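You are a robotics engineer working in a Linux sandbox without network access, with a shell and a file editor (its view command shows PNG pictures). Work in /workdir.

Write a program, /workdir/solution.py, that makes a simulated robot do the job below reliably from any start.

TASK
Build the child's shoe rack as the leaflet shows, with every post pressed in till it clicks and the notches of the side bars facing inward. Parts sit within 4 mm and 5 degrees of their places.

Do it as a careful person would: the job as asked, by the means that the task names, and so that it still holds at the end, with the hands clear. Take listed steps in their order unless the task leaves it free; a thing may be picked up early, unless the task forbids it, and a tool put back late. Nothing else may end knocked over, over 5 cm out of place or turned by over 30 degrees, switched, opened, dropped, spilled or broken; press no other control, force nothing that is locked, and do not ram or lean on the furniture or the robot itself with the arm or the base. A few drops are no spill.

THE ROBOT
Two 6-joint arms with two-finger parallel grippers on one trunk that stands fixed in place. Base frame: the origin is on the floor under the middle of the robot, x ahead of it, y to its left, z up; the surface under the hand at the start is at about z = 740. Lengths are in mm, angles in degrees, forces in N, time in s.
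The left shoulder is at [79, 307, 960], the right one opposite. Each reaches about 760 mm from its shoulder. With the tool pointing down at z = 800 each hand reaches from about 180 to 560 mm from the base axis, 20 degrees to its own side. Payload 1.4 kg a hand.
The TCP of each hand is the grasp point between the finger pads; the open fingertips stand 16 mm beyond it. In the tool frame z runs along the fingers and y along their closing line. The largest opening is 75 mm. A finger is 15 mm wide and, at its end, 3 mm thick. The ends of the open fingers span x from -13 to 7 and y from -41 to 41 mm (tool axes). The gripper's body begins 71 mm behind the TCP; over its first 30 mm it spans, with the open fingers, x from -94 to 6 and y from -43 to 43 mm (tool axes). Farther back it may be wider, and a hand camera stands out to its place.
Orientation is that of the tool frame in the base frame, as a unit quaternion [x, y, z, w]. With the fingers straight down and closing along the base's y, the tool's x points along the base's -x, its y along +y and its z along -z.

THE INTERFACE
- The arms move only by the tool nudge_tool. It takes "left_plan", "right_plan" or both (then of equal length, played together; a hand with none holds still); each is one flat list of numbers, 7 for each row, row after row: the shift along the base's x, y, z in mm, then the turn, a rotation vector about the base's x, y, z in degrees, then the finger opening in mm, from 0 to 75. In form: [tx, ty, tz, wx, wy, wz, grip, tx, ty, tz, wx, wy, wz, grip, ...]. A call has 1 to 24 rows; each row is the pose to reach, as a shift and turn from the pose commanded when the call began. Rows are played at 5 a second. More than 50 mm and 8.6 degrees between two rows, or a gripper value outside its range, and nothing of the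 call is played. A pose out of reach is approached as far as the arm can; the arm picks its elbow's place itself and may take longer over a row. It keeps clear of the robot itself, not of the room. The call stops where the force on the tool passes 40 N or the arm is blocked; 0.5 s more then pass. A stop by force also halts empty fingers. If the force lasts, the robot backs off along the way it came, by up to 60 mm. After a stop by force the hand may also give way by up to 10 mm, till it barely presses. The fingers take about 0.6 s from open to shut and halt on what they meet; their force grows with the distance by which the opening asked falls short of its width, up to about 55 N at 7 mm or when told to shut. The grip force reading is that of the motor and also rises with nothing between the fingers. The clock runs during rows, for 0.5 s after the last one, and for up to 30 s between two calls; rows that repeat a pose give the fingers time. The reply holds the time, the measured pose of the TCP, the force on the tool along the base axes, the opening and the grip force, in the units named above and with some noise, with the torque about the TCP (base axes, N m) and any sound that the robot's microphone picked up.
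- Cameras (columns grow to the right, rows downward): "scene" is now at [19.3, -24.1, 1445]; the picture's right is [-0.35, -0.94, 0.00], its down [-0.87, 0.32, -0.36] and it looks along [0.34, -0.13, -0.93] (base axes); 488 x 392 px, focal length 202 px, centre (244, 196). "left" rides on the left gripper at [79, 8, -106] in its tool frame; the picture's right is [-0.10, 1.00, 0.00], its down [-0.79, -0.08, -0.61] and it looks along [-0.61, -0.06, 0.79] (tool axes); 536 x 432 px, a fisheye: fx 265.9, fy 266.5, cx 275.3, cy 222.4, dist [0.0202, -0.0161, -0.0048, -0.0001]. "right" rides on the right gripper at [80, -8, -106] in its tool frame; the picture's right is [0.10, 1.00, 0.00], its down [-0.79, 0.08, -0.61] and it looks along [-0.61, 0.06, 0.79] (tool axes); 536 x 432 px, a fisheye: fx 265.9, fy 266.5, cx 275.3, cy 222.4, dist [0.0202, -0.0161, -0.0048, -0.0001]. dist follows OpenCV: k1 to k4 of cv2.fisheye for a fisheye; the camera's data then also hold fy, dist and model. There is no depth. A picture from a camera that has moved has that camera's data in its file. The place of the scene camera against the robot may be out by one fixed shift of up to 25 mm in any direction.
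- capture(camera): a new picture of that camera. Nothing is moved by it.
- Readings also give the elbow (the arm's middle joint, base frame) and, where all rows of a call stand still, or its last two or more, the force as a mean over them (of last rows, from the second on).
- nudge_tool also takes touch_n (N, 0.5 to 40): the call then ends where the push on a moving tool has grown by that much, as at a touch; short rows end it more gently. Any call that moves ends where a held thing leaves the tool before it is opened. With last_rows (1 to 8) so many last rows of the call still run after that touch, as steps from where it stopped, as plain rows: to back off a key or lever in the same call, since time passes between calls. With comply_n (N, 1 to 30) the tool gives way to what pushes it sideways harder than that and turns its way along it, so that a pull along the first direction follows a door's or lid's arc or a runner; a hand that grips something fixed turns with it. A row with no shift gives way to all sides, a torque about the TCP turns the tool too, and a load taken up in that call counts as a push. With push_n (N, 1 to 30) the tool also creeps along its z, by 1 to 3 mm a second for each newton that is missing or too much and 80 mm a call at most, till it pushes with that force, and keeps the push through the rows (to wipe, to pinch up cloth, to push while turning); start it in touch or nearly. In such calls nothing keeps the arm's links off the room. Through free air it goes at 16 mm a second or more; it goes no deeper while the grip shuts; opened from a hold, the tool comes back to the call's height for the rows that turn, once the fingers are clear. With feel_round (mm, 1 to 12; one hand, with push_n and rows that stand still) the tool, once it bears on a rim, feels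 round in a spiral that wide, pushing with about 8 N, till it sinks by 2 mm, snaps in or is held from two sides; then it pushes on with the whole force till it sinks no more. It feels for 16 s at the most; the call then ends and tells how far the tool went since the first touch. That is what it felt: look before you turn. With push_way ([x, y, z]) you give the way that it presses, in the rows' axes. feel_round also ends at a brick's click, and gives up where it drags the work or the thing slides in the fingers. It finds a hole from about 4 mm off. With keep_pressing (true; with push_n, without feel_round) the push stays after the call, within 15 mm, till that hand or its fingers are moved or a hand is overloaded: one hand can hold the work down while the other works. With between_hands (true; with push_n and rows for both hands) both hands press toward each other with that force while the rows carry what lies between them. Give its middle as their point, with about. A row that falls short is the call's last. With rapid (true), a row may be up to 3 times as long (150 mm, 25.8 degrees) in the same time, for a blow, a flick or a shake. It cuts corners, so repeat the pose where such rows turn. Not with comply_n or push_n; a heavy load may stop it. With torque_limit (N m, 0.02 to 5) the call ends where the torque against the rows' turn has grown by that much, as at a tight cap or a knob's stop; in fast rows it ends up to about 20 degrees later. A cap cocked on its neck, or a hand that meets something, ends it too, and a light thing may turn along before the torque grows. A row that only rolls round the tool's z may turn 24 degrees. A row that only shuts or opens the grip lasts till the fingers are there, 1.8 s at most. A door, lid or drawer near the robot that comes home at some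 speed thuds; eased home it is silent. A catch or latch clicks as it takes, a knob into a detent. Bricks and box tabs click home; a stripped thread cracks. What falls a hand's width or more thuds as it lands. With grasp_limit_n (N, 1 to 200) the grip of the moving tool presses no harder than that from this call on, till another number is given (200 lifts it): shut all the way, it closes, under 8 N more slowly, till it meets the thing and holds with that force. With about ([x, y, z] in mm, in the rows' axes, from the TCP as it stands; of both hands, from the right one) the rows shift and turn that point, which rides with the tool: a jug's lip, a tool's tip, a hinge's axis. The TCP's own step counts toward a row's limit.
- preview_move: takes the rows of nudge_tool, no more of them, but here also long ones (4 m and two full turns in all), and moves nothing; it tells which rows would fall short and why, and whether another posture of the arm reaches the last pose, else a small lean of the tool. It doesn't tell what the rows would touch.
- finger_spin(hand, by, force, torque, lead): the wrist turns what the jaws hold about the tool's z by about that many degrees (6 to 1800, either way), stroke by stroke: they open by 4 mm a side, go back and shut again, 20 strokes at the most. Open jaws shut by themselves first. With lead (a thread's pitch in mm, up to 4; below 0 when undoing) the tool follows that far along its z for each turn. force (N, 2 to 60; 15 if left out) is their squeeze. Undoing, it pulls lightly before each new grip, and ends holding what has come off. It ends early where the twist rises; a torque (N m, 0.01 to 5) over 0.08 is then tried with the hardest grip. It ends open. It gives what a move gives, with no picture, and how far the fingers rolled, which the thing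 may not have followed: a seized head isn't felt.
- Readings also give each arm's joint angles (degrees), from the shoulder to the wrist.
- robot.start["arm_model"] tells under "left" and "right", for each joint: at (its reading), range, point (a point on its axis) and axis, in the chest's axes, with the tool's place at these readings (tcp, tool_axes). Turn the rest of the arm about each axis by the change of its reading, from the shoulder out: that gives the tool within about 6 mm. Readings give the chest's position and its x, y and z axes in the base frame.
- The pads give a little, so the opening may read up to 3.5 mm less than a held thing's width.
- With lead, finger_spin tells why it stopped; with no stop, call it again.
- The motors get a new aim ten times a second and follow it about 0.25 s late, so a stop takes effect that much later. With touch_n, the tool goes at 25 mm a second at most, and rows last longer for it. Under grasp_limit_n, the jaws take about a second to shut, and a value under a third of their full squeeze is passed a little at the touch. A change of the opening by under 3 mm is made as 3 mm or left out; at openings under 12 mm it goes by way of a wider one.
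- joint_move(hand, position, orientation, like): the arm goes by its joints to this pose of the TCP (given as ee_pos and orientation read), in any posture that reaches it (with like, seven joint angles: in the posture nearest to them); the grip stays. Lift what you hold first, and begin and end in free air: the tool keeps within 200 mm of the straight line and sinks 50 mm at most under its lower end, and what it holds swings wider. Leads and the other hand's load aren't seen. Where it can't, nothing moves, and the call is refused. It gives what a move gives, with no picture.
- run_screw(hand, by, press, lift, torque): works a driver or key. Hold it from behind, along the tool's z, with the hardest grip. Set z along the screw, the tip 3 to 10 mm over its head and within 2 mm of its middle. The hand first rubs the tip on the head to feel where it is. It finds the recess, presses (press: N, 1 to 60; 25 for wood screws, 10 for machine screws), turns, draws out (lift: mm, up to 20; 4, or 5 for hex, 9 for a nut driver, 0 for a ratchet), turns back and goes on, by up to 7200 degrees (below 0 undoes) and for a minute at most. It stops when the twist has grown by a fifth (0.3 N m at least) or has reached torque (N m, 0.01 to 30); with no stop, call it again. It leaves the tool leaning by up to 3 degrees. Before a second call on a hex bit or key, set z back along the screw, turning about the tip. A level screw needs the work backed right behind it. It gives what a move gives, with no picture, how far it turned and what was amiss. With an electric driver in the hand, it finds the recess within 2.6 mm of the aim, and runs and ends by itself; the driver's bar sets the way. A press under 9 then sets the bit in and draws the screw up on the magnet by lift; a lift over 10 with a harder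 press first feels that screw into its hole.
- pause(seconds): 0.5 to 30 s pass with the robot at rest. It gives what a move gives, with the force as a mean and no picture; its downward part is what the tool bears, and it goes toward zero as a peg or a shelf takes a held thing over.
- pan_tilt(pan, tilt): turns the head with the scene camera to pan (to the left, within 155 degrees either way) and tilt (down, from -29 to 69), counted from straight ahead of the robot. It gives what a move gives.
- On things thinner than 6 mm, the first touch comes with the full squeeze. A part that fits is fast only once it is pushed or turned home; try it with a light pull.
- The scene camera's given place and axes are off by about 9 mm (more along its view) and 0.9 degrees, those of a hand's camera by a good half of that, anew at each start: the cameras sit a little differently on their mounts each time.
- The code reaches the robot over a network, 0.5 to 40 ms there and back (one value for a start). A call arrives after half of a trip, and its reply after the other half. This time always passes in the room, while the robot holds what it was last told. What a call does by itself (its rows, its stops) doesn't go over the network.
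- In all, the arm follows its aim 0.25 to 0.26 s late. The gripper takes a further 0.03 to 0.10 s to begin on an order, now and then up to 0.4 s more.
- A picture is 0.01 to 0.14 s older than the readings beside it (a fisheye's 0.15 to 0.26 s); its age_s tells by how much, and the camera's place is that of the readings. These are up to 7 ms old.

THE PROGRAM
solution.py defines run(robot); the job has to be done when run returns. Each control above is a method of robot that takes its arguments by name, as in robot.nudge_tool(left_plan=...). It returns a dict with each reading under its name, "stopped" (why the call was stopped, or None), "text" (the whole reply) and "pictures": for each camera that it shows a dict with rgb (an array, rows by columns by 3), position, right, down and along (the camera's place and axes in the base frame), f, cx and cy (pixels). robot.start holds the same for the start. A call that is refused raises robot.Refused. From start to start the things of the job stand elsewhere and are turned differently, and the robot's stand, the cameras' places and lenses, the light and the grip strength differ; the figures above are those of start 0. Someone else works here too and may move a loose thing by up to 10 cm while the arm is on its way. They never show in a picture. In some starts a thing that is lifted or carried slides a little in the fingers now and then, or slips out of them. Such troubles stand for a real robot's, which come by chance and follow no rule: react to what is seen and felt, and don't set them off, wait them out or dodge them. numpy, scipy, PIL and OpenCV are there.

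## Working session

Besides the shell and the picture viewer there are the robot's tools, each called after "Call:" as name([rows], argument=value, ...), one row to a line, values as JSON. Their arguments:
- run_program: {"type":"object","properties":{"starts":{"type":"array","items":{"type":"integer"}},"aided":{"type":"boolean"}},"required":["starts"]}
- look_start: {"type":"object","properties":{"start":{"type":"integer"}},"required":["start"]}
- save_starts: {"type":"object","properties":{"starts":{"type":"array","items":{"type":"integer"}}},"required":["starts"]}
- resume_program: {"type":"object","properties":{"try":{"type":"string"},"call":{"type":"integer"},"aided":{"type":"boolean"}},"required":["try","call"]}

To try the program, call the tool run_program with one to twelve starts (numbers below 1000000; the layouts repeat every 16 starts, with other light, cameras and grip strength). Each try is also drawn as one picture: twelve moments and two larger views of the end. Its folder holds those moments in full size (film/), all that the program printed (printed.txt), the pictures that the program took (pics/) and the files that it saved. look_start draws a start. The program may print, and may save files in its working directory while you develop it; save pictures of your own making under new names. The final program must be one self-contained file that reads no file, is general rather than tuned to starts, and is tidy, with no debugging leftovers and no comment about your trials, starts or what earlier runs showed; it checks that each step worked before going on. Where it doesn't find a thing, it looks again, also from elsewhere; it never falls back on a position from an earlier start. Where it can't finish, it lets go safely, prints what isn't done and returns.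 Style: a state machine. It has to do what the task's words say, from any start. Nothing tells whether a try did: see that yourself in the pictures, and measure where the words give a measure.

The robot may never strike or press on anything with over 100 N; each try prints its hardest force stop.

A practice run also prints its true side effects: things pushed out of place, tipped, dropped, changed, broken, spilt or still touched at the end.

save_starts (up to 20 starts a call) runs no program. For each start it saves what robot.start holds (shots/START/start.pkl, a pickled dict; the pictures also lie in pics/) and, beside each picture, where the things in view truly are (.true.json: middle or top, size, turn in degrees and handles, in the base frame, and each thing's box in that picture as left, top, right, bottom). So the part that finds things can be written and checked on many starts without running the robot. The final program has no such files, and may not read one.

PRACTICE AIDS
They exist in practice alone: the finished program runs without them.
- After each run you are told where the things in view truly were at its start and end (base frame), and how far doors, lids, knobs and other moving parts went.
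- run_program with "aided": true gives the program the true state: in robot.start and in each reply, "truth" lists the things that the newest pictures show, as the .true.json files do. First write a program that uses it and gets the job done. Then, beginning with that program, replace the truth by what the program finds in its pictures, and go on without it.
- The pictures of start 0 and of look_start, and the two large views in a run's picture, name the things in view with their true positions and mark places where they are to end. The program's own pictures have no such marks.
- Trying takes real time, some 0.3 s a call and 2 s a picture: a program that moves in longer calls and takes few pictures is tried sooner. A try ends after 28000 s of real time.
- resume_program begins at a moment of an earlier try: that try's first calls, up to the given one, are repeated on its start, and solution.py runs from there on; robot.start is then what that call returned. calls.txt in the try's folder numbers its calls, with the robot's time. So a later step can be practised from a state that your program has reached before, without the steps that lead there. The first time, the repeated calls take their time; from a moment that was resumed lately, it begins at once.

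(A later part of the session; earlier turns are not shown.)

```bash
cd /workdir && cat > dev/x.py <<'E'
from ed import sub
sub('src/b_shapes.py','SOCKET_X, SOCKET_Y, NOTCH_PITCH = 155.8, 72.5, 40.5','SOCKET_X, SOCKET_Y, NOTCH_PITCH = 155.0, 72.0, 40.5',
 '[(x, y, 7, 26, 12.5) for x, y in SOCKETS]','[(x, y, 7, 26, 13) for x, y in SOCKETS]')
E
(cd dev && python x.py); cat dev/snap.py; cat > dev/t66.py <<'E'
from common import *
# re-filters each insertion with the present code
np.set_printoptions(precision=1,floatmode='fixed',sign=' ')
NEW={s.name:s.pose for st in leaflet() for s in st}
def refilter(run,kinds,verbose=True):
    f=folder(run); S=true_shelves(f); ev=events(f); out=[]; last=None
    for i,a in enumerate(ev):
        if not a.endswith('_fit.pkl'): continue
        looks=list(itertools.takewhile(lambda x:'look' in os.path.basename(x),ev[i+1:])); res=ev[i+1+len(looks)] if i+1+len(looks)<len(ev) else ''
        job=load_obj(a); b=job.belief; p=job.move.part
        if p.kind not in kinds or job.seat.name==last: continue
        last=job.seat.name
        for s in itertools.chain(*job.steps):
            s.pose=NEW[s.name]
            if s.part: b.put(s.part,b.shelf.pose@s.pose,SEATED,b.shelf)
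        line=f'{run} {job.seat.name[:21]:21} {p.hand[0]}'; e=None
        for k,l in enumerate(looks):
            n=number(l); j=load_obj(l); h,pic=picture(f,n)
            if abs(j.misfit(j.move.part,j.belief.shelf.pose@j.seat.pose)[:,2].mean())<job.seat.depth: break
            for hand in HANDS:
                if norm(j.belief.q[hand]-b.q[hand])>1e-6: b.moved(hand,j.belief.q[hand],j.belief.lean[hand],j.belief.opening[hand])
            if k==0: job.unsettle(p); job.unsettle(b.shelf,.5)
            elif abs(job.misfit(p,b.shelf.pose@job.seat.pose)[:,2].mean())<job.seat.depth+18: job.unsettle(p,.3)
            class R:
                def capture(s,camera): return {'pictures':{h:pic}}
            job.robot=R(); job.arms[h].wait=lambda:None; job.sight.discover=lambda *a:None; job.look(h)
            c=[x for x in truth_of(f,n) if NAMES.get(x['name']) is p.kind]
            if not c: continue
            T=b.where(p); t=min(c,key=lambda x:norm(np.array(x['centre'])-middle(p.kind,T)))
            d=apply(inv(b.shelf.pose),middle(p.kind,T))-apply(inv(S[n]),t['centre'])
            if norm(d)<30:
                e=d; line+=f" | {n}{h[0]} {e} u{job.unsure(p):.1f}"
                if p.kind is not POST: line+=' y%.1f'%((heading((inv(b.shelf.pose)@T)[:3,:3]@p.kind.axis)-(t['yaw']+90*(p.kind in BARS)*0-heading(S[n][:3,0]))+90)%180-90)
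        if verbose: print(line,'OK' if 'secure' in res else 'FAIL',flush=True)
        if e is not None: out.append(np.r_[e,job.unsure(p)])
    return out
if __name__=='__main__':
    kinds={'p':(POST,),'b':BARS,'r':(RAIL,)}[sys.argv[1][0]]
    E=np.array([e for run in sys.argv[2:] for e in refilter(run,kinds,'q' not in sys.argv[1])])
    np.set_printoptions(precision=2); print('mean',E.mean(0),'std',E.std(0),'lateral rms %.2f max %.2f'%(np.sqrt(np.mean(E[:,:2]**2)*2),norm(E[:,:2]).max()))
E
python dev/t66.py b 21.0 21.2 21.3 21.5; python dev/t66.py p 21.0 21.2 21.3 21.5
```

```text
import pickle, os, time, io, traceback
def dump_obj(obj, path):
    names = {id(v): k for k, v in globals().items() if isinstance(v, Kind) or (isinstance(v, type) and v.__module__ == Kind.__module__)}
    class P(pickle.Pickler):
        def persistent_id(s, o):
            if id(o) in names: return names[id(o)]
            if isinstance(o, View): return '<view>'
            if type(o).__name__ in ('Proxy', 'Fake'): return '<robot>'
    with open(path, 'wb') as f: P(f).dump(obj)
def load_obj(path, robot=None):
    class U(pickle.Unpickler):
        def persistent_load(s, k): return None if k == '<view>' else robot if k == '<robot>' else globals()[k]
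    return U(open(path, 'rb')).load()
21.0 right middle bar      r | 198r [-0.9 -0.3 -0.9] u0.7 y-89.9 | 203l [-0.7 -0.2 -1.4] u0.6 y-90.0 | 206l [-0.9 -0.5 -1.6] u0.7 y-89.9 OK
21.0 left middle bar       l | 230l [ 0.2  0.6 -1.8] u0.9 y-89.8 | 234r [ 1.0  0.1 -1.7] u0.5 y-89.7 | 238r [ 1.9  0.1 -1.3] u0.6 y-89.9 OK
21.0 right top bar         r | 511r [-0.4  0.3  0.2] u0.9 y89.8 | 515l [-0.4 -1.0 -0.5] u0.6 y89.7 | 518l [-0.3 -1.0 -1.0] u0.7 y89.1 OK
21.0 left top bar          l | 564l [-0.1  0.7  0.0] u0.8 y89.6 | 568r [ 0.2 -0.6 -0.4] u0.6 y89.9 | 572r [ 0.6 -1.6 -0.7] u0.8 y89.5 OK
21.2 right middle bar      l | 170l [ 1.4  0.2  0.0] u0.7 y89.9 | 174r [ 1.2 -0.0 -1.3] u0.5 y90.0 | 179r [ 0.4 -0.6 -0.8] u0.7 y-89.6 OK
21.2 left middle bar       l | 207l [-0.0 -0.2 -0.6] u0.9 y-89.8 | 211r [-0.0 -0.5 -1.6] u0.6 y-89.8 | 215r [-0.2 -1.3 -0.2] u0.6 y89.5 OK
21.3 right middle bar      r | 242r [-1.7  4.5 -6.2] u1.8 y89.6 | 246l [-0.6  0.6 -1.2] u1.1 y89.3 | 250l [ 0.5 -0.7 -0.5] u0.7 y89.5 | 256l [ 0.8  0.4  1.1] u0.7 y-89.5 OK
21.3 left middle bar       l | 285l [-0.4  1.0 -0.5] u0.6 y-89.8 | 289r [ 0.2  0.8 -0.9] u0.5 y-89.8 | 292r [ 0.1 -0.1 -0.3] u0.6 y89.9 OK
21.5 left middle bar       l | 221l [ 0.3  0.7  0.4] u0.8 y89.3 | 225r [-0.1  0.3 -0.8] u0.6 y89.2 | 228r [-0.8 -0.2 -0.2] u0.7 y89.9 OK
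21.5 right middle bar      r | 252r [-0.8  0.9 -0.3] u1.0 y89.6 | 258l [-0.1  0.5 -1.2] u0.6 y89.5 | 264l [ 0.0 -0.1 -0.4] u0.8 y89.8 OK
21.5 right top bar         r | 636r [-0.2 -3.2 -6.7] u1.0 y89.0 | 640l [-1.1 -2.1 -6.6] u0.8 y88.4 | 643l [-1.0 -0.9 -7.2] u0.9 y88.3 OK
21.5 left top bar          l | 676l [-0.1 -2.0 -7.3] u0.8 y90.0 | 680r [ 0.1 -1.1 -0.7] u0.8 y-90.0 | 684r [ 0.0 -1.1 -0.8] u0.9 y-89.5 FAIL
mean [ 0.06 -0.57 -1.13  0.72] std [ 0.78  0.59  1.93  0.10] lateral rms 1.14 max 1.89
21.0 lower far left post   l | 64l [ 0.8  0.6 -3.5] u5.4 | 68r [-0.6  0.6  1.6] u0.6 | 71r [-0.7  0.5  1.5] u0.9 OK
21.0 lower far right post  r | 90r [-1.1  2.0  3.3] u5.4 | 95l [-0.3 -0.3  2.0] u0.5 | 99l [-0.4 -0.6  2.6] u0.8 OK
21.0 lower near left post  l | 116l [-1.4  0.3 -0.5] u5.3 | 120r [ 1.2  1.0  0.8] u0.7 | 124r [-0.3  1.8  1.8] u0.9 OK
21.0 lower near right post r | 146r [-1.3  0.1  3.5] u5.2 | 151l [-1.5  0.4  2.8] u5.2 | 157l [-1.4  0.6  0.1] u1.2 FAIL
21.0 upper far left post   l | 400l [ 0.8  0.9 -0.9] u5.3 | 404r [ 0.1 -0.5  2.3] u0.5 | 409r [-0.2 -0.6  2.9] u0.8 OK
21.0 upper far right post  r OK
21.0 upper near left post  l OK
21.0 upper near right post r OK
21.2 lower far left post   l | 55l [ 2.6  1.3  3.5] u5.1 | 59r [ 0.4 -0.2  1.1] u0.5 | 62r [-0.4 -1.0  1.6] u0.7 OK
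21.2 lower far right post  l | 85l [ 3.2  0.7  4.1] u5.1 | 89r [ 0.2 -0.5  1.7] u0.5 | 95r [-0.8 -0.4  1.4] u0.8 OK
21.2 lower near left post  l | 113l [ 1.5  1.4  1.3] u5.1 | 117r [ 0.6 -0.1  0.8] u0.5 | 120r [ 0.4  0.1  1.1] u0.8 OK
21.2 lower near right post l | 140l [ 1.6 -0.3  2.7] u5.1 | 144r [-1.6  1.8  0.9] u0.8 | 148r [ 0.2  1.8  1.7] u1.2 OK
21.3 lower far left post   l | 58l [ 0.2  2.0 -1.9] u5.2 | 62r [-1.0  1.3  2.1] u0.5 | 65r [-1.5  0.9  2.6] u0.8 OK
21.3 lower far right post  r | 85r [-0.4  0.4  4.9] u4.5 | 90l [-0.0  0.2  5.3] u0.6 | 94l [-1.0  0.4  1.8] u0.5 | 97l [-0.9  0.7  1.5] u0.9 FAIL
21.3 lower near left post  l | 178l [-0.7  1.2  1.5] u6.3 | 182r [-0.8  0.7  2.8] u1.0 | 186r [-1.1  1.0  2.1] u0.8 | 189r [-1.6  1.4  2.1] u1.0 OK
21.3 lower near right post l | 207l [ 0.5  0.3  1.0] u6.1 | 211r [-1.9  0.1  3.3] u0.9 | 217r [-1.8  1.8  3.7] u1.2 OK
21.5 lower far left post   l | 96l [ 0.4 -2.7 -0.5] u5.3 | 100r [-0.3  2.9  1.2] u0.5 | 104r [-1.6  3.6  0.5] u1.9 OK
21.5 lower far right post  r | 125r [-1.6  1.3  0.1] u5.2 | 130l [ 0.6  0.5  2.5] u0.7 | 135l [ 1.7  1.3  2.2] u1.0 OK
21.5 lower near left post  l | 155l [ 0.1  1.7  0.4] u5.3 | 159r [ 0.1  1.5  2.3] u0.6 | 162r [-0.9  0.8  2.2] u0.7 OK
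21.5 lower near right post l | 186l [ 3.9 -1.7  3.6] u6.1 | 190r [-1.1  1.1  2.6] u1.1 | 194r [-0.6  1.2 -9.5] u0.9 | 198r [-0.6  1.2 -8.9] u14.9 | 202r [-15.5   8.3  -3.1] u2.0 OK
21.5 upper far left post   l OK
21.5 upper far right post  r OK
21.5 upper near left post  l OK
21.5 upper near right post l | 573l [ 1.4  0.1  3.4] u15.1 | 577r [ 1.9 -0.7  2.2] u15.1 | 581r [16.4 -4.4  6.8] u1.9 FAIL
mean [-0.51  0.94  1.85  1.21] std [ 5.40  2.40  1.84  0.75] lateral rms 6.00 max 17.59
```

```bash
cd /workdir && grep -n "look #6[3-9]\|look #5[78]\|#6[0-9][0-9] [a-z_]*:" runs/021_start5/trace.txt | cut -c1-260; python - <<'E'
import sys; sys.path.insert(0,'dev')
from common import *
from t62 import replay
ims=[]
for n in (636,640,643,676,680,684):
    job,v,F=replay('21.5',n); im=overlay(job.sight,v,s=1.25,fits=F); cv2.putText(im,f'{n}{v.name[0]}',(5,15),0,.5,(0,255,255),1); ims.append(im)
mont(ims,'/workdir/v/a.png',3,1)
E
```

```text
573:    look #573 left 0.2s known 21 ra2:82/65 mi12:96/83 po10:42/50 ra18:76/63 ra17:58/71 po8:77/44 | shelf [-7.2  1.5  0.1]; post [-6.6  3.2  4.6]
576:    look #577 right 0.4s known 21 sh0:94/248 mi12:96/112 po1:90/50 ra20:86/100 mi11:69/65 ra19:85/92 po8:51/83 ra18:75/44 po3:83/54 po6:52/56 po10:25/83 ra15:100/24 ra17:57/28 po4:51/61 po7:50/20 ra2:75/69 | shelf [-7.5 -0.2 -0. ]; post [-7.2  2.4  3.4]
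579:    look #581 right 0.4s known 21 sh0:97/232 mi12:92/115 po1:98/50 mi11:77/98 ra20:91/99 ra19:74/35 ra16:94/69 po8:51/83 ra15:93/61 po3:48/54 po6:51/59 po10:74/35 po4:51/61 po5:54/28 po7:49/35 po9:50/24 ra2:80/45 | shelf [-7.6 -0.4 -0. ]; post [ 0.7 15.5  
582:    look #585 right 0.4s known 21 sh0:90/256 mi12:96/130 to14:92/40 to13:98/48 ra15:91/92 mi11:66/82 ra20:89/66 ra16:82/55 po8:53/83 ra19:89/36 po6:47/58 po3:58/57 po10:62/56 ra18:81/32 ra17:90/21 po5:80/40 po4:71/21 po7:100/44 po9:61/38 ra2:63/46 | shelf 
589:    look #589 right 0.4s known 21 ra2:57/79 sh0:91/197 mi12:92/114 po1:81/43 to14:47/30 ra18:51/72 ra20:47/92 ra17:98/42 ra15:64/22 po3:53/60 po6:51/63 po7:47/86 po4:48/64 po5:53/19 mi11:34/38 | shelf [-7.7 -7.7 -0.1]; post [ 6.9 25.1 16.9]
603:#604 carry: upper near right post 
604:#604 fit: upper near right post ('right', 1.8, array([ 190.6, -213. ,  968.7]), array([ 0.5, -0. , -0.9]))
619:#618 secure: upper near right post 
625:#622 choose: upper near right post 
626:#622 pick: right top bar ('right', 4.2, array([298.2, 263.7, 760.9]), array([ 0.4,  0.6, -0.7]))
634:#632 carry: right top bar 
635:#632 fit: right top bar ('right', 0.2, array([ 258.2, -226.5,  989.4]), array([ 0.7, -0.2, -0.7]))
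638:    look #636 right 0.3s known 21 ra2:69/87 to14:84/38 mi12:68/31 ra19:89/75 ra16:98/52 ra17:87/60 ra18:85/54 ra20:85/41 po7:100/85 mi11:28/25 po10:95/20 po4:75/16 sh0:100/25 | shelf [-7.  -1.  -0.1]; top bar [-4.7 -2.1 -6.3]
641:    look #640 left 0.2s known 21 to14:73/118 ra17:44/90 po8:34/80 po10:13/15 ra2:34/56 ra18:59/27 | shelf [-6.5 -1.3 -0.1]; top bar [-4.2 -3.1 -6.8]
645:    look #643 left 0.2s known 21 to14:77/117 ra17:48/90 po8:19/73 ra18:64/22 ra2:23/82 | shelf [-6.5 -1.3 -0.1]; top bar [-4.8 -2.8 -7.4]
649:    look #646 left 0.2s known 21 to14:76/108 ra17:46/90 po8:72/58 ra18:65/17 ra2:50/56 | shelf [-4.3 -1.2 -0.1]; top bar [-6.7 -4.  -8.2]
651:#647 secure: right top bar 
657:    look #653 left 0.3s known 21 to14:84/121 ra17:51/88 po8:77/44 ra2:58/52 | shelf [-7.7 -0.9 -0.1]; top bar [-10.2  -0.2  -4.4]
659:    look #655 right 0.3s known 21 to14:42/88 ra19:90/62 po7:100/86 ra17:84/43 ra16:100/27 ra18:84/38 ra20:72/29 ra2:76/78 mi11:35/20 | shelf [-7.3 -1.  -0.1]; top bar [-10.1  -0.2  -4.4]
662:#656 recover: right top bar 
663:#656 choose: right top bar 
664:#656 review: right top bar 
667:    look #660 right 0.5s known 21 sh0:95/323 po1:92/39 mi11:98/111 mi12:98/84 to13:97/96 ra15:97/100 ra16:99/92 to14:85/33 ra19:99/79 po10:45/55 po9:52/81 po6:53/45 ra20:85/20 po5:84/50 po4:89/18 ra18:97/38 ra2:91/32 | shelf [-8.   0.1 -0.1]; top bar [-10.
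668:#661 choose: right top bar 
669:#661 pick: left top bar ('left', 1.3, array([330.1, 372.6, 762.6]), array([ 0.4,  0.3, -0.9]))
671:    look #664 left 0.2s known 21 po1:43/81 to13:91/117 | shelf [-8.   0.1 -0.1]; top bar [-5.  -0.1  0.5]
675:#670 carry: left top bar 
676:#670 fit: left top bar ('left', 0.1, array([349.6,  73.1, 992.2]), array([ 0.5, -0.1, -0.9]))
680:    look #676 left 0.4s known 21 sh0:99/140 to13:89/54 ra2:46/37 po1:99/77 mi11:78/18 mi12:84/56 ra16:79/76 ra19:93/69 ra15:100/62 to14:57/58 po9:78/49 ra20:85/39 po8:84/57 ra18:76/25 po3:97/29 ra17:68/22 | shelf [-8.3 -0.9 -0.1]; top bar [-2.6 -1.  -4.2]
683:    look #680 right 0.2s known 21 to13:74/125 po1:98/45 po9:51/82 po7:42/59 mi11:77/13 | shelf [-7.8 -1.3 -0.1]; top bar [-2.5 -0.6 -2.3]
688:    look #684 right 0.3s known 21 to13:81/128 po1:98/44 po9:51/77 po7:46/59 mi11:86/14 | shelf [-7.6 -1.4 -0.1]; top bar [-2.4 -0.5 -2.3]
693:    look #688 right 0.3s known 21 to13:83/126 po1:98/43 po9:48/67 po7:63/46 mi11:100/13 | shelf [-7.3 -1.1 -0.1]; top bar [-2.7 -0.3 -1.3]
696:#689 recover: left top bar 
698:#690 choose: left top bar 
699:#690 review: left top bar 
701:    look #693 right 0.4s known 21 ra2:42/142 sh0:86/304 mi12:72/100 mi11:71/34 ra20:73/97 ra15:86/71 ra18:82/71 ra17:88/65 ra16:73/51 po6:52/62 po3:52/63 po8:50/38 po10:50/32 | shelf [-10.8  -2.7  -0. ]; top bar [-1.6  0.3 -1.3]
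703:#694 choose: left top bar 
704:#694 carry: left top bar 
705:#694 fit: left top bar ('left', 1.1, array([345.8,  70. , 995.3]), array([ 0.5, -0.2, -0.9]))
707:    look #696 left 0.4s known 21 sh0:94/139 to13:87/53 ra2:67/36 po1:97/62 mi12:96/57 ra16:93/76 to14:68/63 ra19:94/68 ra15:97/64 po9:78/45 ra20:80/40 po8:92/59 ra18:72/25 ra17:71/21 po3:93/29 | shelf [-8.3 -1.1 -0. ]; top bar [-2.4 -0.7 -4. ]
```

View /workdir/v/a.png

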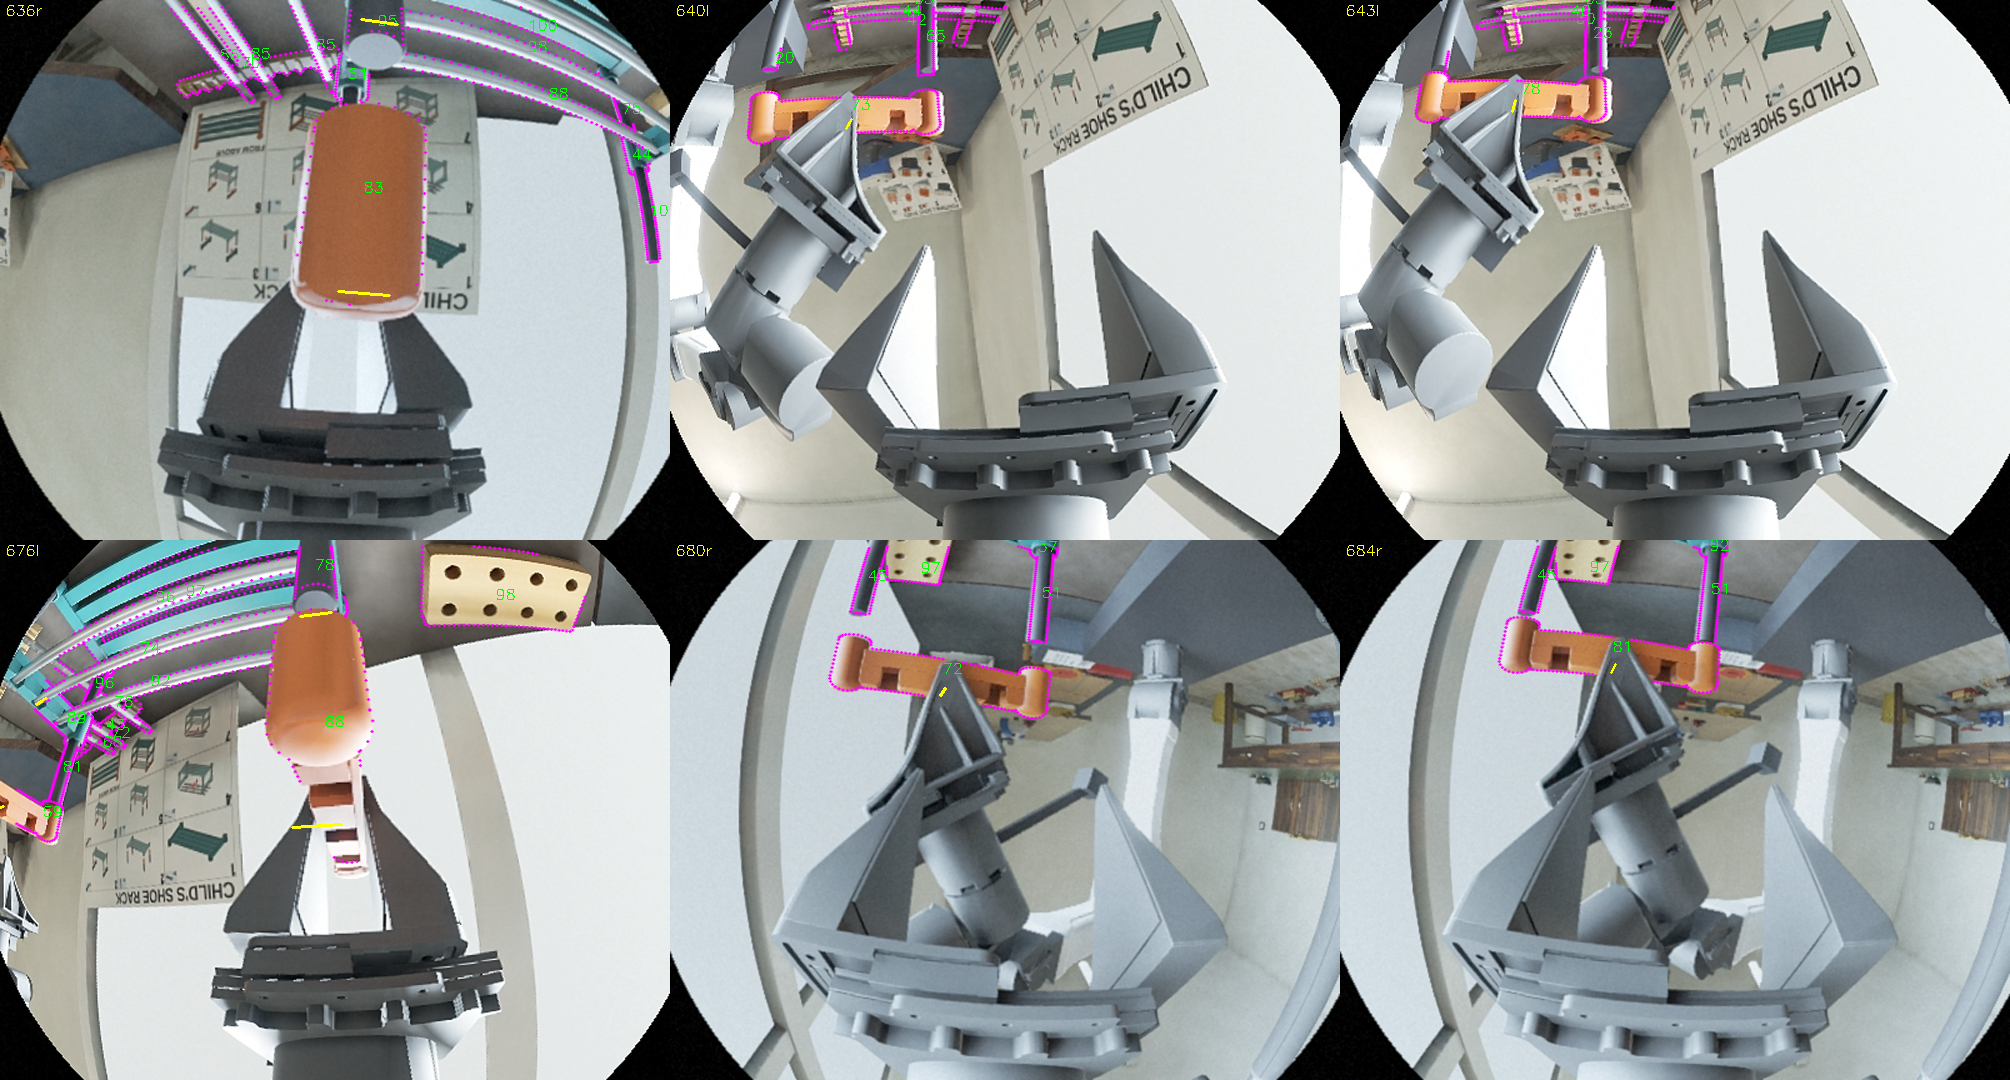

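```bash
cd /workdir && cat > dev/t67.py <<'E'
from common import *
from t62 import replay
ims=[]
for a in sys.argv[1:]:
    run,ns=a.split(':')
    for n in map(int,ns.split(',')):
        job,v,F=replay(run,n); b=job.belief; p=job.move.part
        X=inv(b.camera(v.name))@b.where(p); up=np.sign(b.where(p)[2,2]); side=unit(np.cross(UP,inv(X)[:3,3]))
        zs=np.arange(65,-85,-.4)*up; ys=np.arange(-24,24,.4); P=apply(X,zs[:,None,None]*UP+ys[None,:,None]*side)
        im=(255*(np.clip(sample(v.rgb,v.pixels(P)),0,255)/255)**.6)[:,:,::-1].astype(np.uint8).copy()
        for y in(-8,8): im[::12,int((y+24)/.4)]=(255,0,255)
        f=F.get(p); cv2.putText(im,f'{run[3:]}:{n} {f.share*100 if f else 0:.0f}',(2,12),0,.4,(0,255,255),1); ims.append(im)
mont(ims,'/workdir/v/a.png',14,1)
E
python dev/t67.py 21.0:68,71,95,99,120,124,151,157,404,409 21.2:59,62,89,117,144,148 21.3:62,65,90,94,97,182,189,211,217 21.5:100,104,130,135,159,162,190,194,577,581 2>&1 | tail -3
```

```text
(no output)
```

View /workdir/v/a.png

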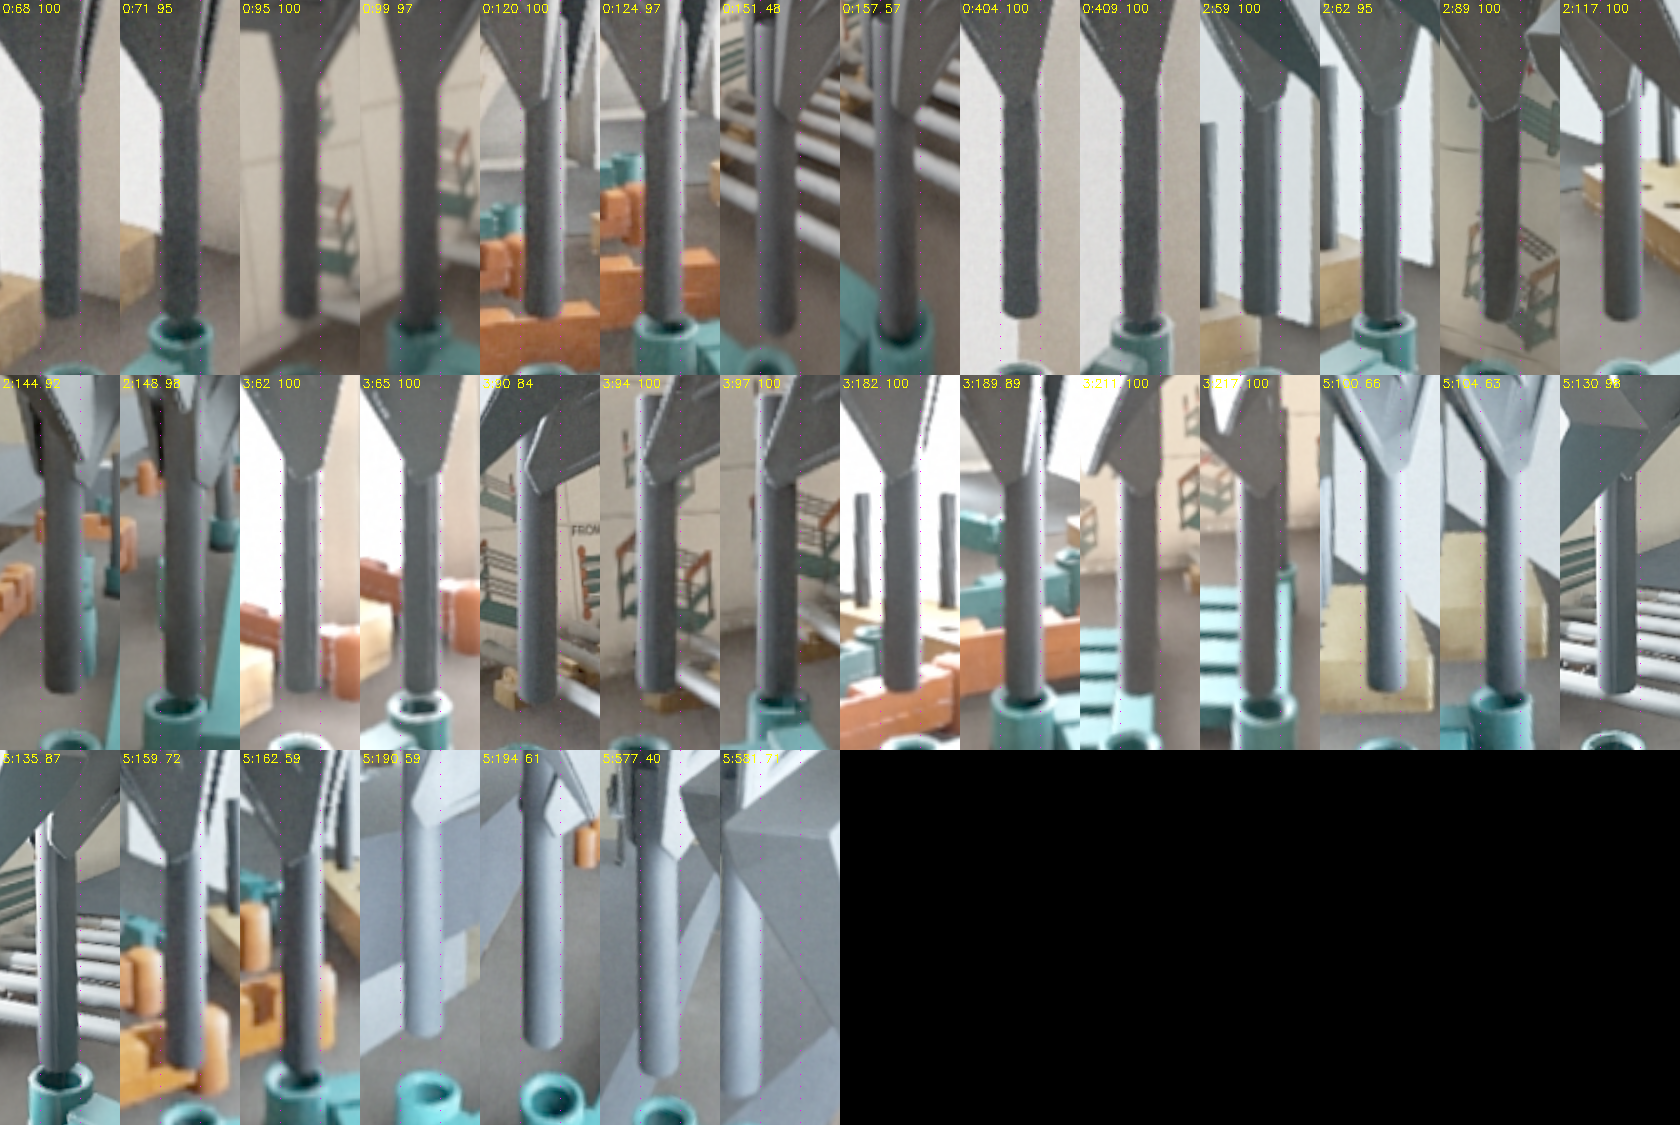

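```bash
cd /workdir && cat > dev/t68.py <<'E'
from common import *
from t62 import replay
def slopes(v):
    if not hasattr(v,'sl'):
        im=cv2.GaussianBlur(np.log(v.rgb+25),(0,0),0.8); v.sl=cv2.Sobel(im,-1,1,0)/8,cv2.Sobel(im,-1,0,1)/8
    return v.sl
def sides(v,X,r,z,seen,W,B,c=.03,kin=.5):
    side=unit(np.cross(UP,inv(X)[:3,3])); ax=z[:,None]*UP
    scale=norm(v.pixels(apply(X,ax+.5*side))-v.pixels(apply(X,ax-.5*side))); step=.25/np.median(scale)
    n=int((W+B+r)/step)+16; u=np.arange(-n,n+1)*step
    uv=v.pixels(apply(X,ax[:,None]+u[:,None]*side)); t=unit(v.pixels(apply(X,ax+.5*UP))-v.pixels(apply(X,ax-.5*UP)))[:,None]
    dx,dy=(sample(s,uv) for s in slopes(v))
    across,along=norm(dx*t[...,1:]-dy*t[...,:1]),norm(dx*t[...,:1]+dy*t[...,1:])
    sharp=np.maximum(across-gaussian_filter1d(across,8,axis=1),0); E=gaussian_filter1d(sharp/(sharp+c),2,axis=1)
    from scipy.ndimage import uniform_filter1d
    k=round(r/step); V=uniform_filter1d(along/(along+2*c),max(1,2*k-12),axis=1)
    pair=np.roll(E,k,1)*seen[:,:1]+np.roll(E,-k,1)*seen[:,1:]-kin*V*seen.all(1)[:,None]
    zz=(z-z.mean())/np.abs(z-z.mean()).max(); bs=np.arange(-int(B/step),int(B/step)+1); as_=np.arange(-int(W/step),int(W/step)+1)
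    S=np.array([pair[np.arange(len(z))[:,None],n+as_+np.round(b*zz).astype(int)[:,None]].sum(0) for b in bs])/seen.sum()
    i,j=np.unravel_index(S.argmax(),S.shape); idx=n+as_[j]+np.round(bs[i]*zz).astype(int)
    e=[np.mean(E[np.arange(len(z)),idx+s*k][seen[:,m]]) for m,s in enumerate((-1,1))]
    far=np.abs(as_-as_[j])*step>3
    return as_[j]*step,bs[i]*step/np.abs(z-z.mean()).max(),S.max(),e,S[:,far].max()
def rows(sight,v,kind,X,sur):
    z=np.linspace(3-kind.length/2,kind.length/2-3,64); side=unit(np.cross(UP,inv(X)[:3,3])); r=kind.breadth/2
    P=[apply(X,z[:,None]*UP+s*r*side) for s in(-1,1)]
    seen=np.array([v.shows(p)&sight.unhidden(p*.97,p*.97,None,*sur) for p in P]).T; k=seen.any(1); return z[k],seen[k],side
if __name__=='__main__':
  ims=[]
  for a in sys.argv[1:]:
    run,ns=a.split(':')
    for n in map(int,ns.split(',')):
        job=snap(run,n); b=job.belief; p=job.move.part; h,pic=picture(job.folder,n); v=job.sight.view(h,pic)
        job.sight.follow_all(v,[t for t in b.known() if not t.kind.round])
        X=inv(b.camera(v.name))@b.where(p); up=np.sign(b.where(p)[2,2]); r=p.kind.breadth/2
        z,seen,side=rows(job.sight,v,p.kind,X,job.sight.surroundings(h,[p]))
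        if len(z)<8: continue
        a0,b0,S,e,S2=sides(v,X,r-.3,z,seen,14,8)
        L=p.kind.length/2; st=.4 if p.kind is POST else .9
        zs=np.arange(L+8,-L-25,-st)*up; ys=np.arange(-24,24,.4); P=apply(X,zs[:,None,None]*UP+(ys[None,:,None]+a0+b0*(zs-z.mean())[:,None,None])*side)
        im=(255*(np.clip(sample(v.rgb,v.pixels(P)),0,255)/255)**.6)[:,:,::-1].astype(np.uint8).copy()
        for y in(-r,r): 
            for q in z[::3]: cv2.circle(im,(int((y+24)/.4),int((L+8-q*up)/st)),1,(255,0,255),-1)
        cv2.putText(im,f'{run[3:]}:{n} {a0:.1f}',(2,12),0,.4,(0,255,255),1); cv2.putText(im,'%.0f/%.0f %.0f,%.0f'%(100*S,100*S2,100*e[0],100*e[1]),(2,26),0,.4,(0,255,255),1); ims.append(im)
  mont(ims,'/workdir/v/a.png',14,1)
E
python dev/t68.py 21.0:68,71,95,99,120,124,151,157,404,409 21.2:59,62,89,117,144,148 21.3:62,65,90,94,97,182,189,211,217 21.5:100,104,130,135,159,162,190,194,577,581,585,589 2>&1 | tail -3
```

```text
(no output)
```

View /workdir/v/a.png

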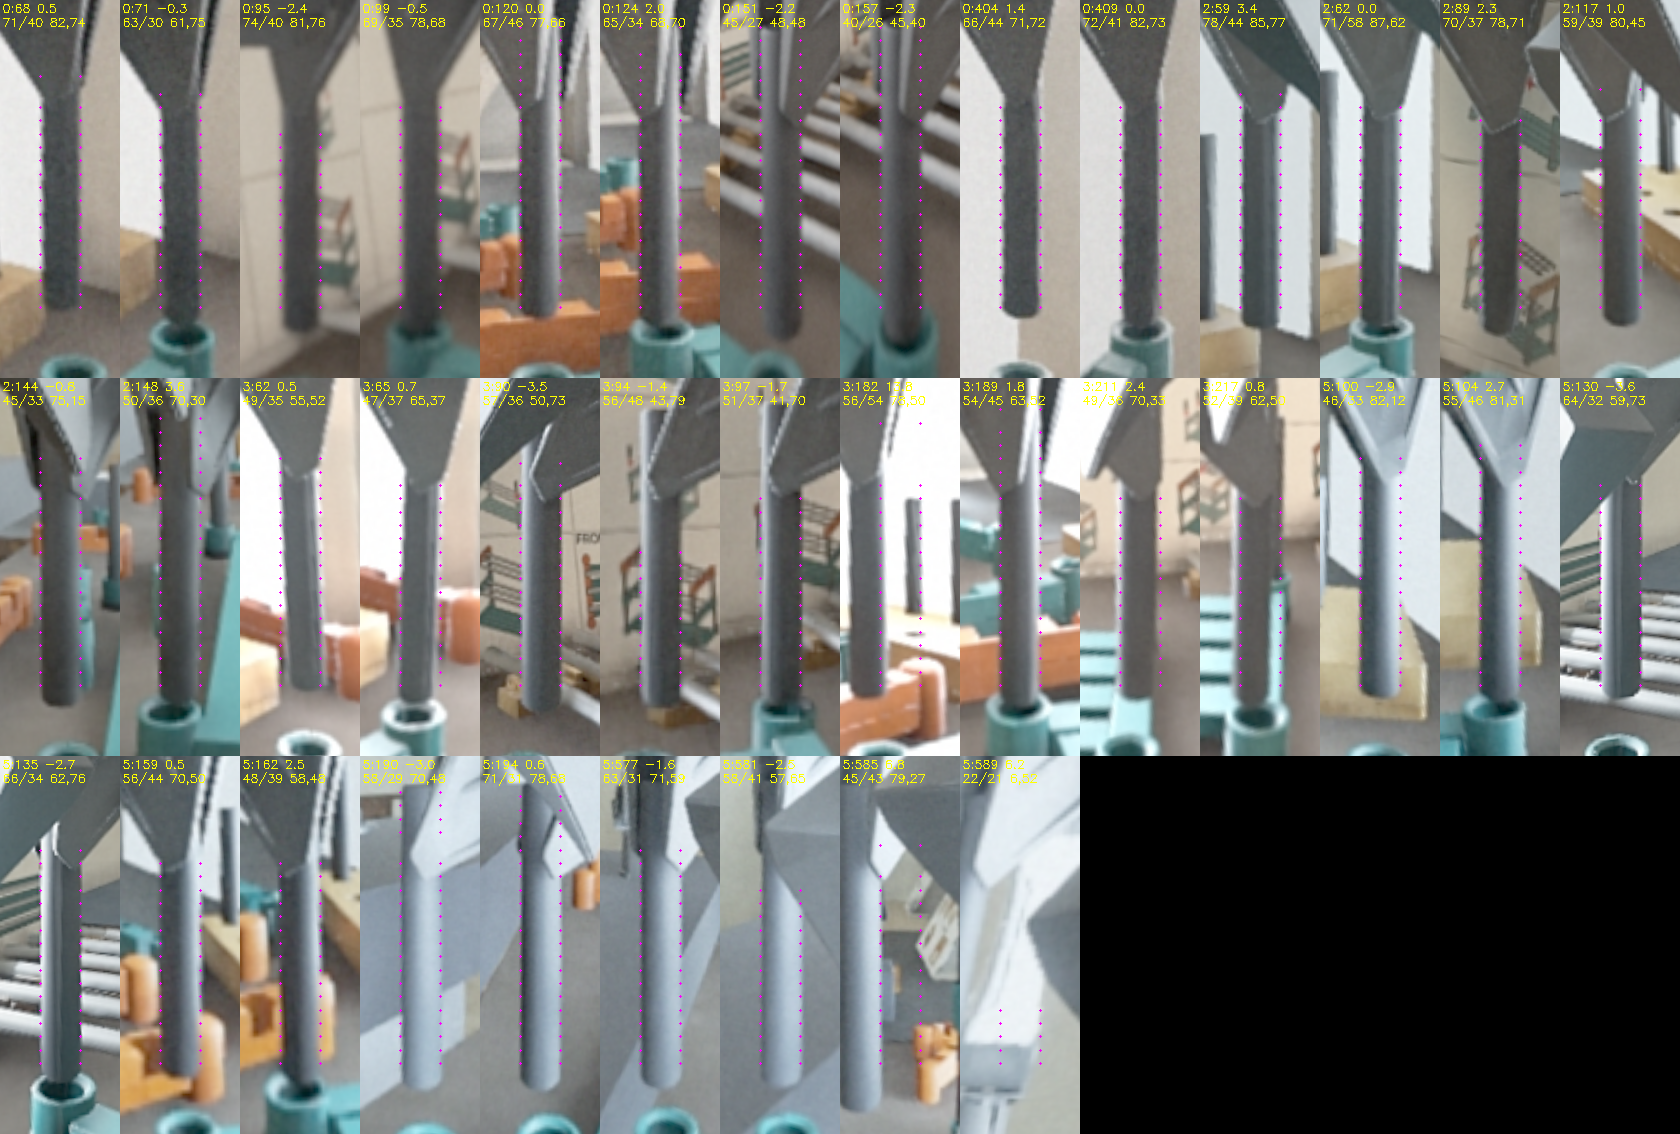

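```bash
cd /workdir && python dev/t68.py 21.0:268,272,276,279,315,318,353,356,608,612,616,620,654,657,686,719,723,726,287,293,297,326,363,628,665,250,254,264,604 2>&1 | tail -3; grep -n "fit: .* rail" -A12 runs/021_start[235]/trace.txt | grep "look #" | cut -c1-60 | head -50
```

```text
runs/021_start2/trace.txt-238-    look #240 right 0.1s known
runs/021_start2/trace.txt-241-    look #244 left 0.2s known 
runs/021_start2/trace.txt-244-    look #247 left 0.2s known 
runs/021_start2/trace.txt-278-    look #280 right 0.2s known
runs/021_start2/trace.txt-281-    look #284 left 0.2s known 
runs/021_start2/trace.txt-284-    look #288 left 0.2s known 
runs/021_start2/trace.txt-320-    look #323 right 0.2s known
runs/021_start2/trace.txt-323-    look #327 left 0.5s known 
runs/021_start2/trace.txt-326-    look #331 left 0.3s known 
runs/021_start2/trace.txt-329-    look #335 left 0.2s known 
runs/021_start2/trace.txt-404-    look #405 right 0.3s known
runs/021_start2/trace.txt-408-    look #411 left 0.7s known 
runs/021_start2/trace.txt-411-    look #415 left 0.5s known 
runs/021_start2/trace.txt-466-    look #470 right 0.3s known
runs/021_start2/trace.txt-469-    look #474 left 0.4s known 
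runs/021_start2/trace.txt-472-    look #478 left 0.5s known 
runs/021_start2/trace.txt-486-    look #487 right 0.2s known
runs/021_start2/trace.txt-489-    look #491 left 0.3s known 
runs/021_start2/trace.txt-492-    look #495 left 0.4s known 
runs/021_start2/trace.txt-535-    look #535 right 0.3s known
runs/021_start2/trace.txt-539-    look #541 left 0.5s known 
runs/021_start2/trace.txt-543-    look #544 left 0.4s known 
runs/021_start2/trace.txt-562-    look #556 right 0.3s known
runs/021_start2/trace.txt-565-    look #560 left 0.5s known 
runs/021_start2/trace.txt-568-    look #564 left 0.3s known 
runs/021_start2/trace.txt-571-    look #568 left 0.4s known 
runs/021_start2/trace.txt-592-    look #582 right 0.4s known
runs/021_start2/trace.txt-596-    look #588 left 0.4s known 
runs/021_start3/trace.txt-324-    look #316 right 0.2s known
runs/021_start3/trace.txt-327-    look #320 left 0.3s known 
runs/021_start3/trace.txt-330-    look #324 left 0.3s known 
runs/021_start3/trace.txt-372-    look #362 right 0.2s known
runs/021_start3/trace.txt-375-    look #366 left 0.3s known 
runs/021_start3/trace.txt-378-    look #370 left 0.3s known 
runs/021_start3/trace.txt-402-    look #388 right 0.2s known
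runs/021_start3/trace.txt-405-    look #392 left 0.5s known 
runs/021_start3/trace.txt-410-    look #396 left 0.4s known 
runs/021_start3/trace.txt-433-    look #414 right 0.2s known
runs/021_start3/trace.txt-436-    look #418 left 0.3s known 
runs/021_start3/trace.txt-439-    look #422 left 0.5s known 
runs/021_start3/trace.txt-462-    look #438 right 0.2s known
runs/021_start3/trace.txt-465-    look #442 left 0.3s known 
runs/021_start3/trace.txt-469-    look #445 left 0.5s known 
runs/021_start3/trace.txt-487-    look #457 right 0.3s known
runs/021_start3/trace.txt-490-    look #461 left 0.3s known 
runs/021_start3/trace.txt-493-    look #465 left 0.3s known 
runs/021_start3/trace.txt-497-    look #468 left 0.3s known 
runs/021_start3/trace.txt-516-    look #481 right 1.1s known
runs/021_start3/trace.txt-519-    look #485 left 0.3s known 
runs/021_start3/trace.txt-523-    look #488 left 0.4s known 
```

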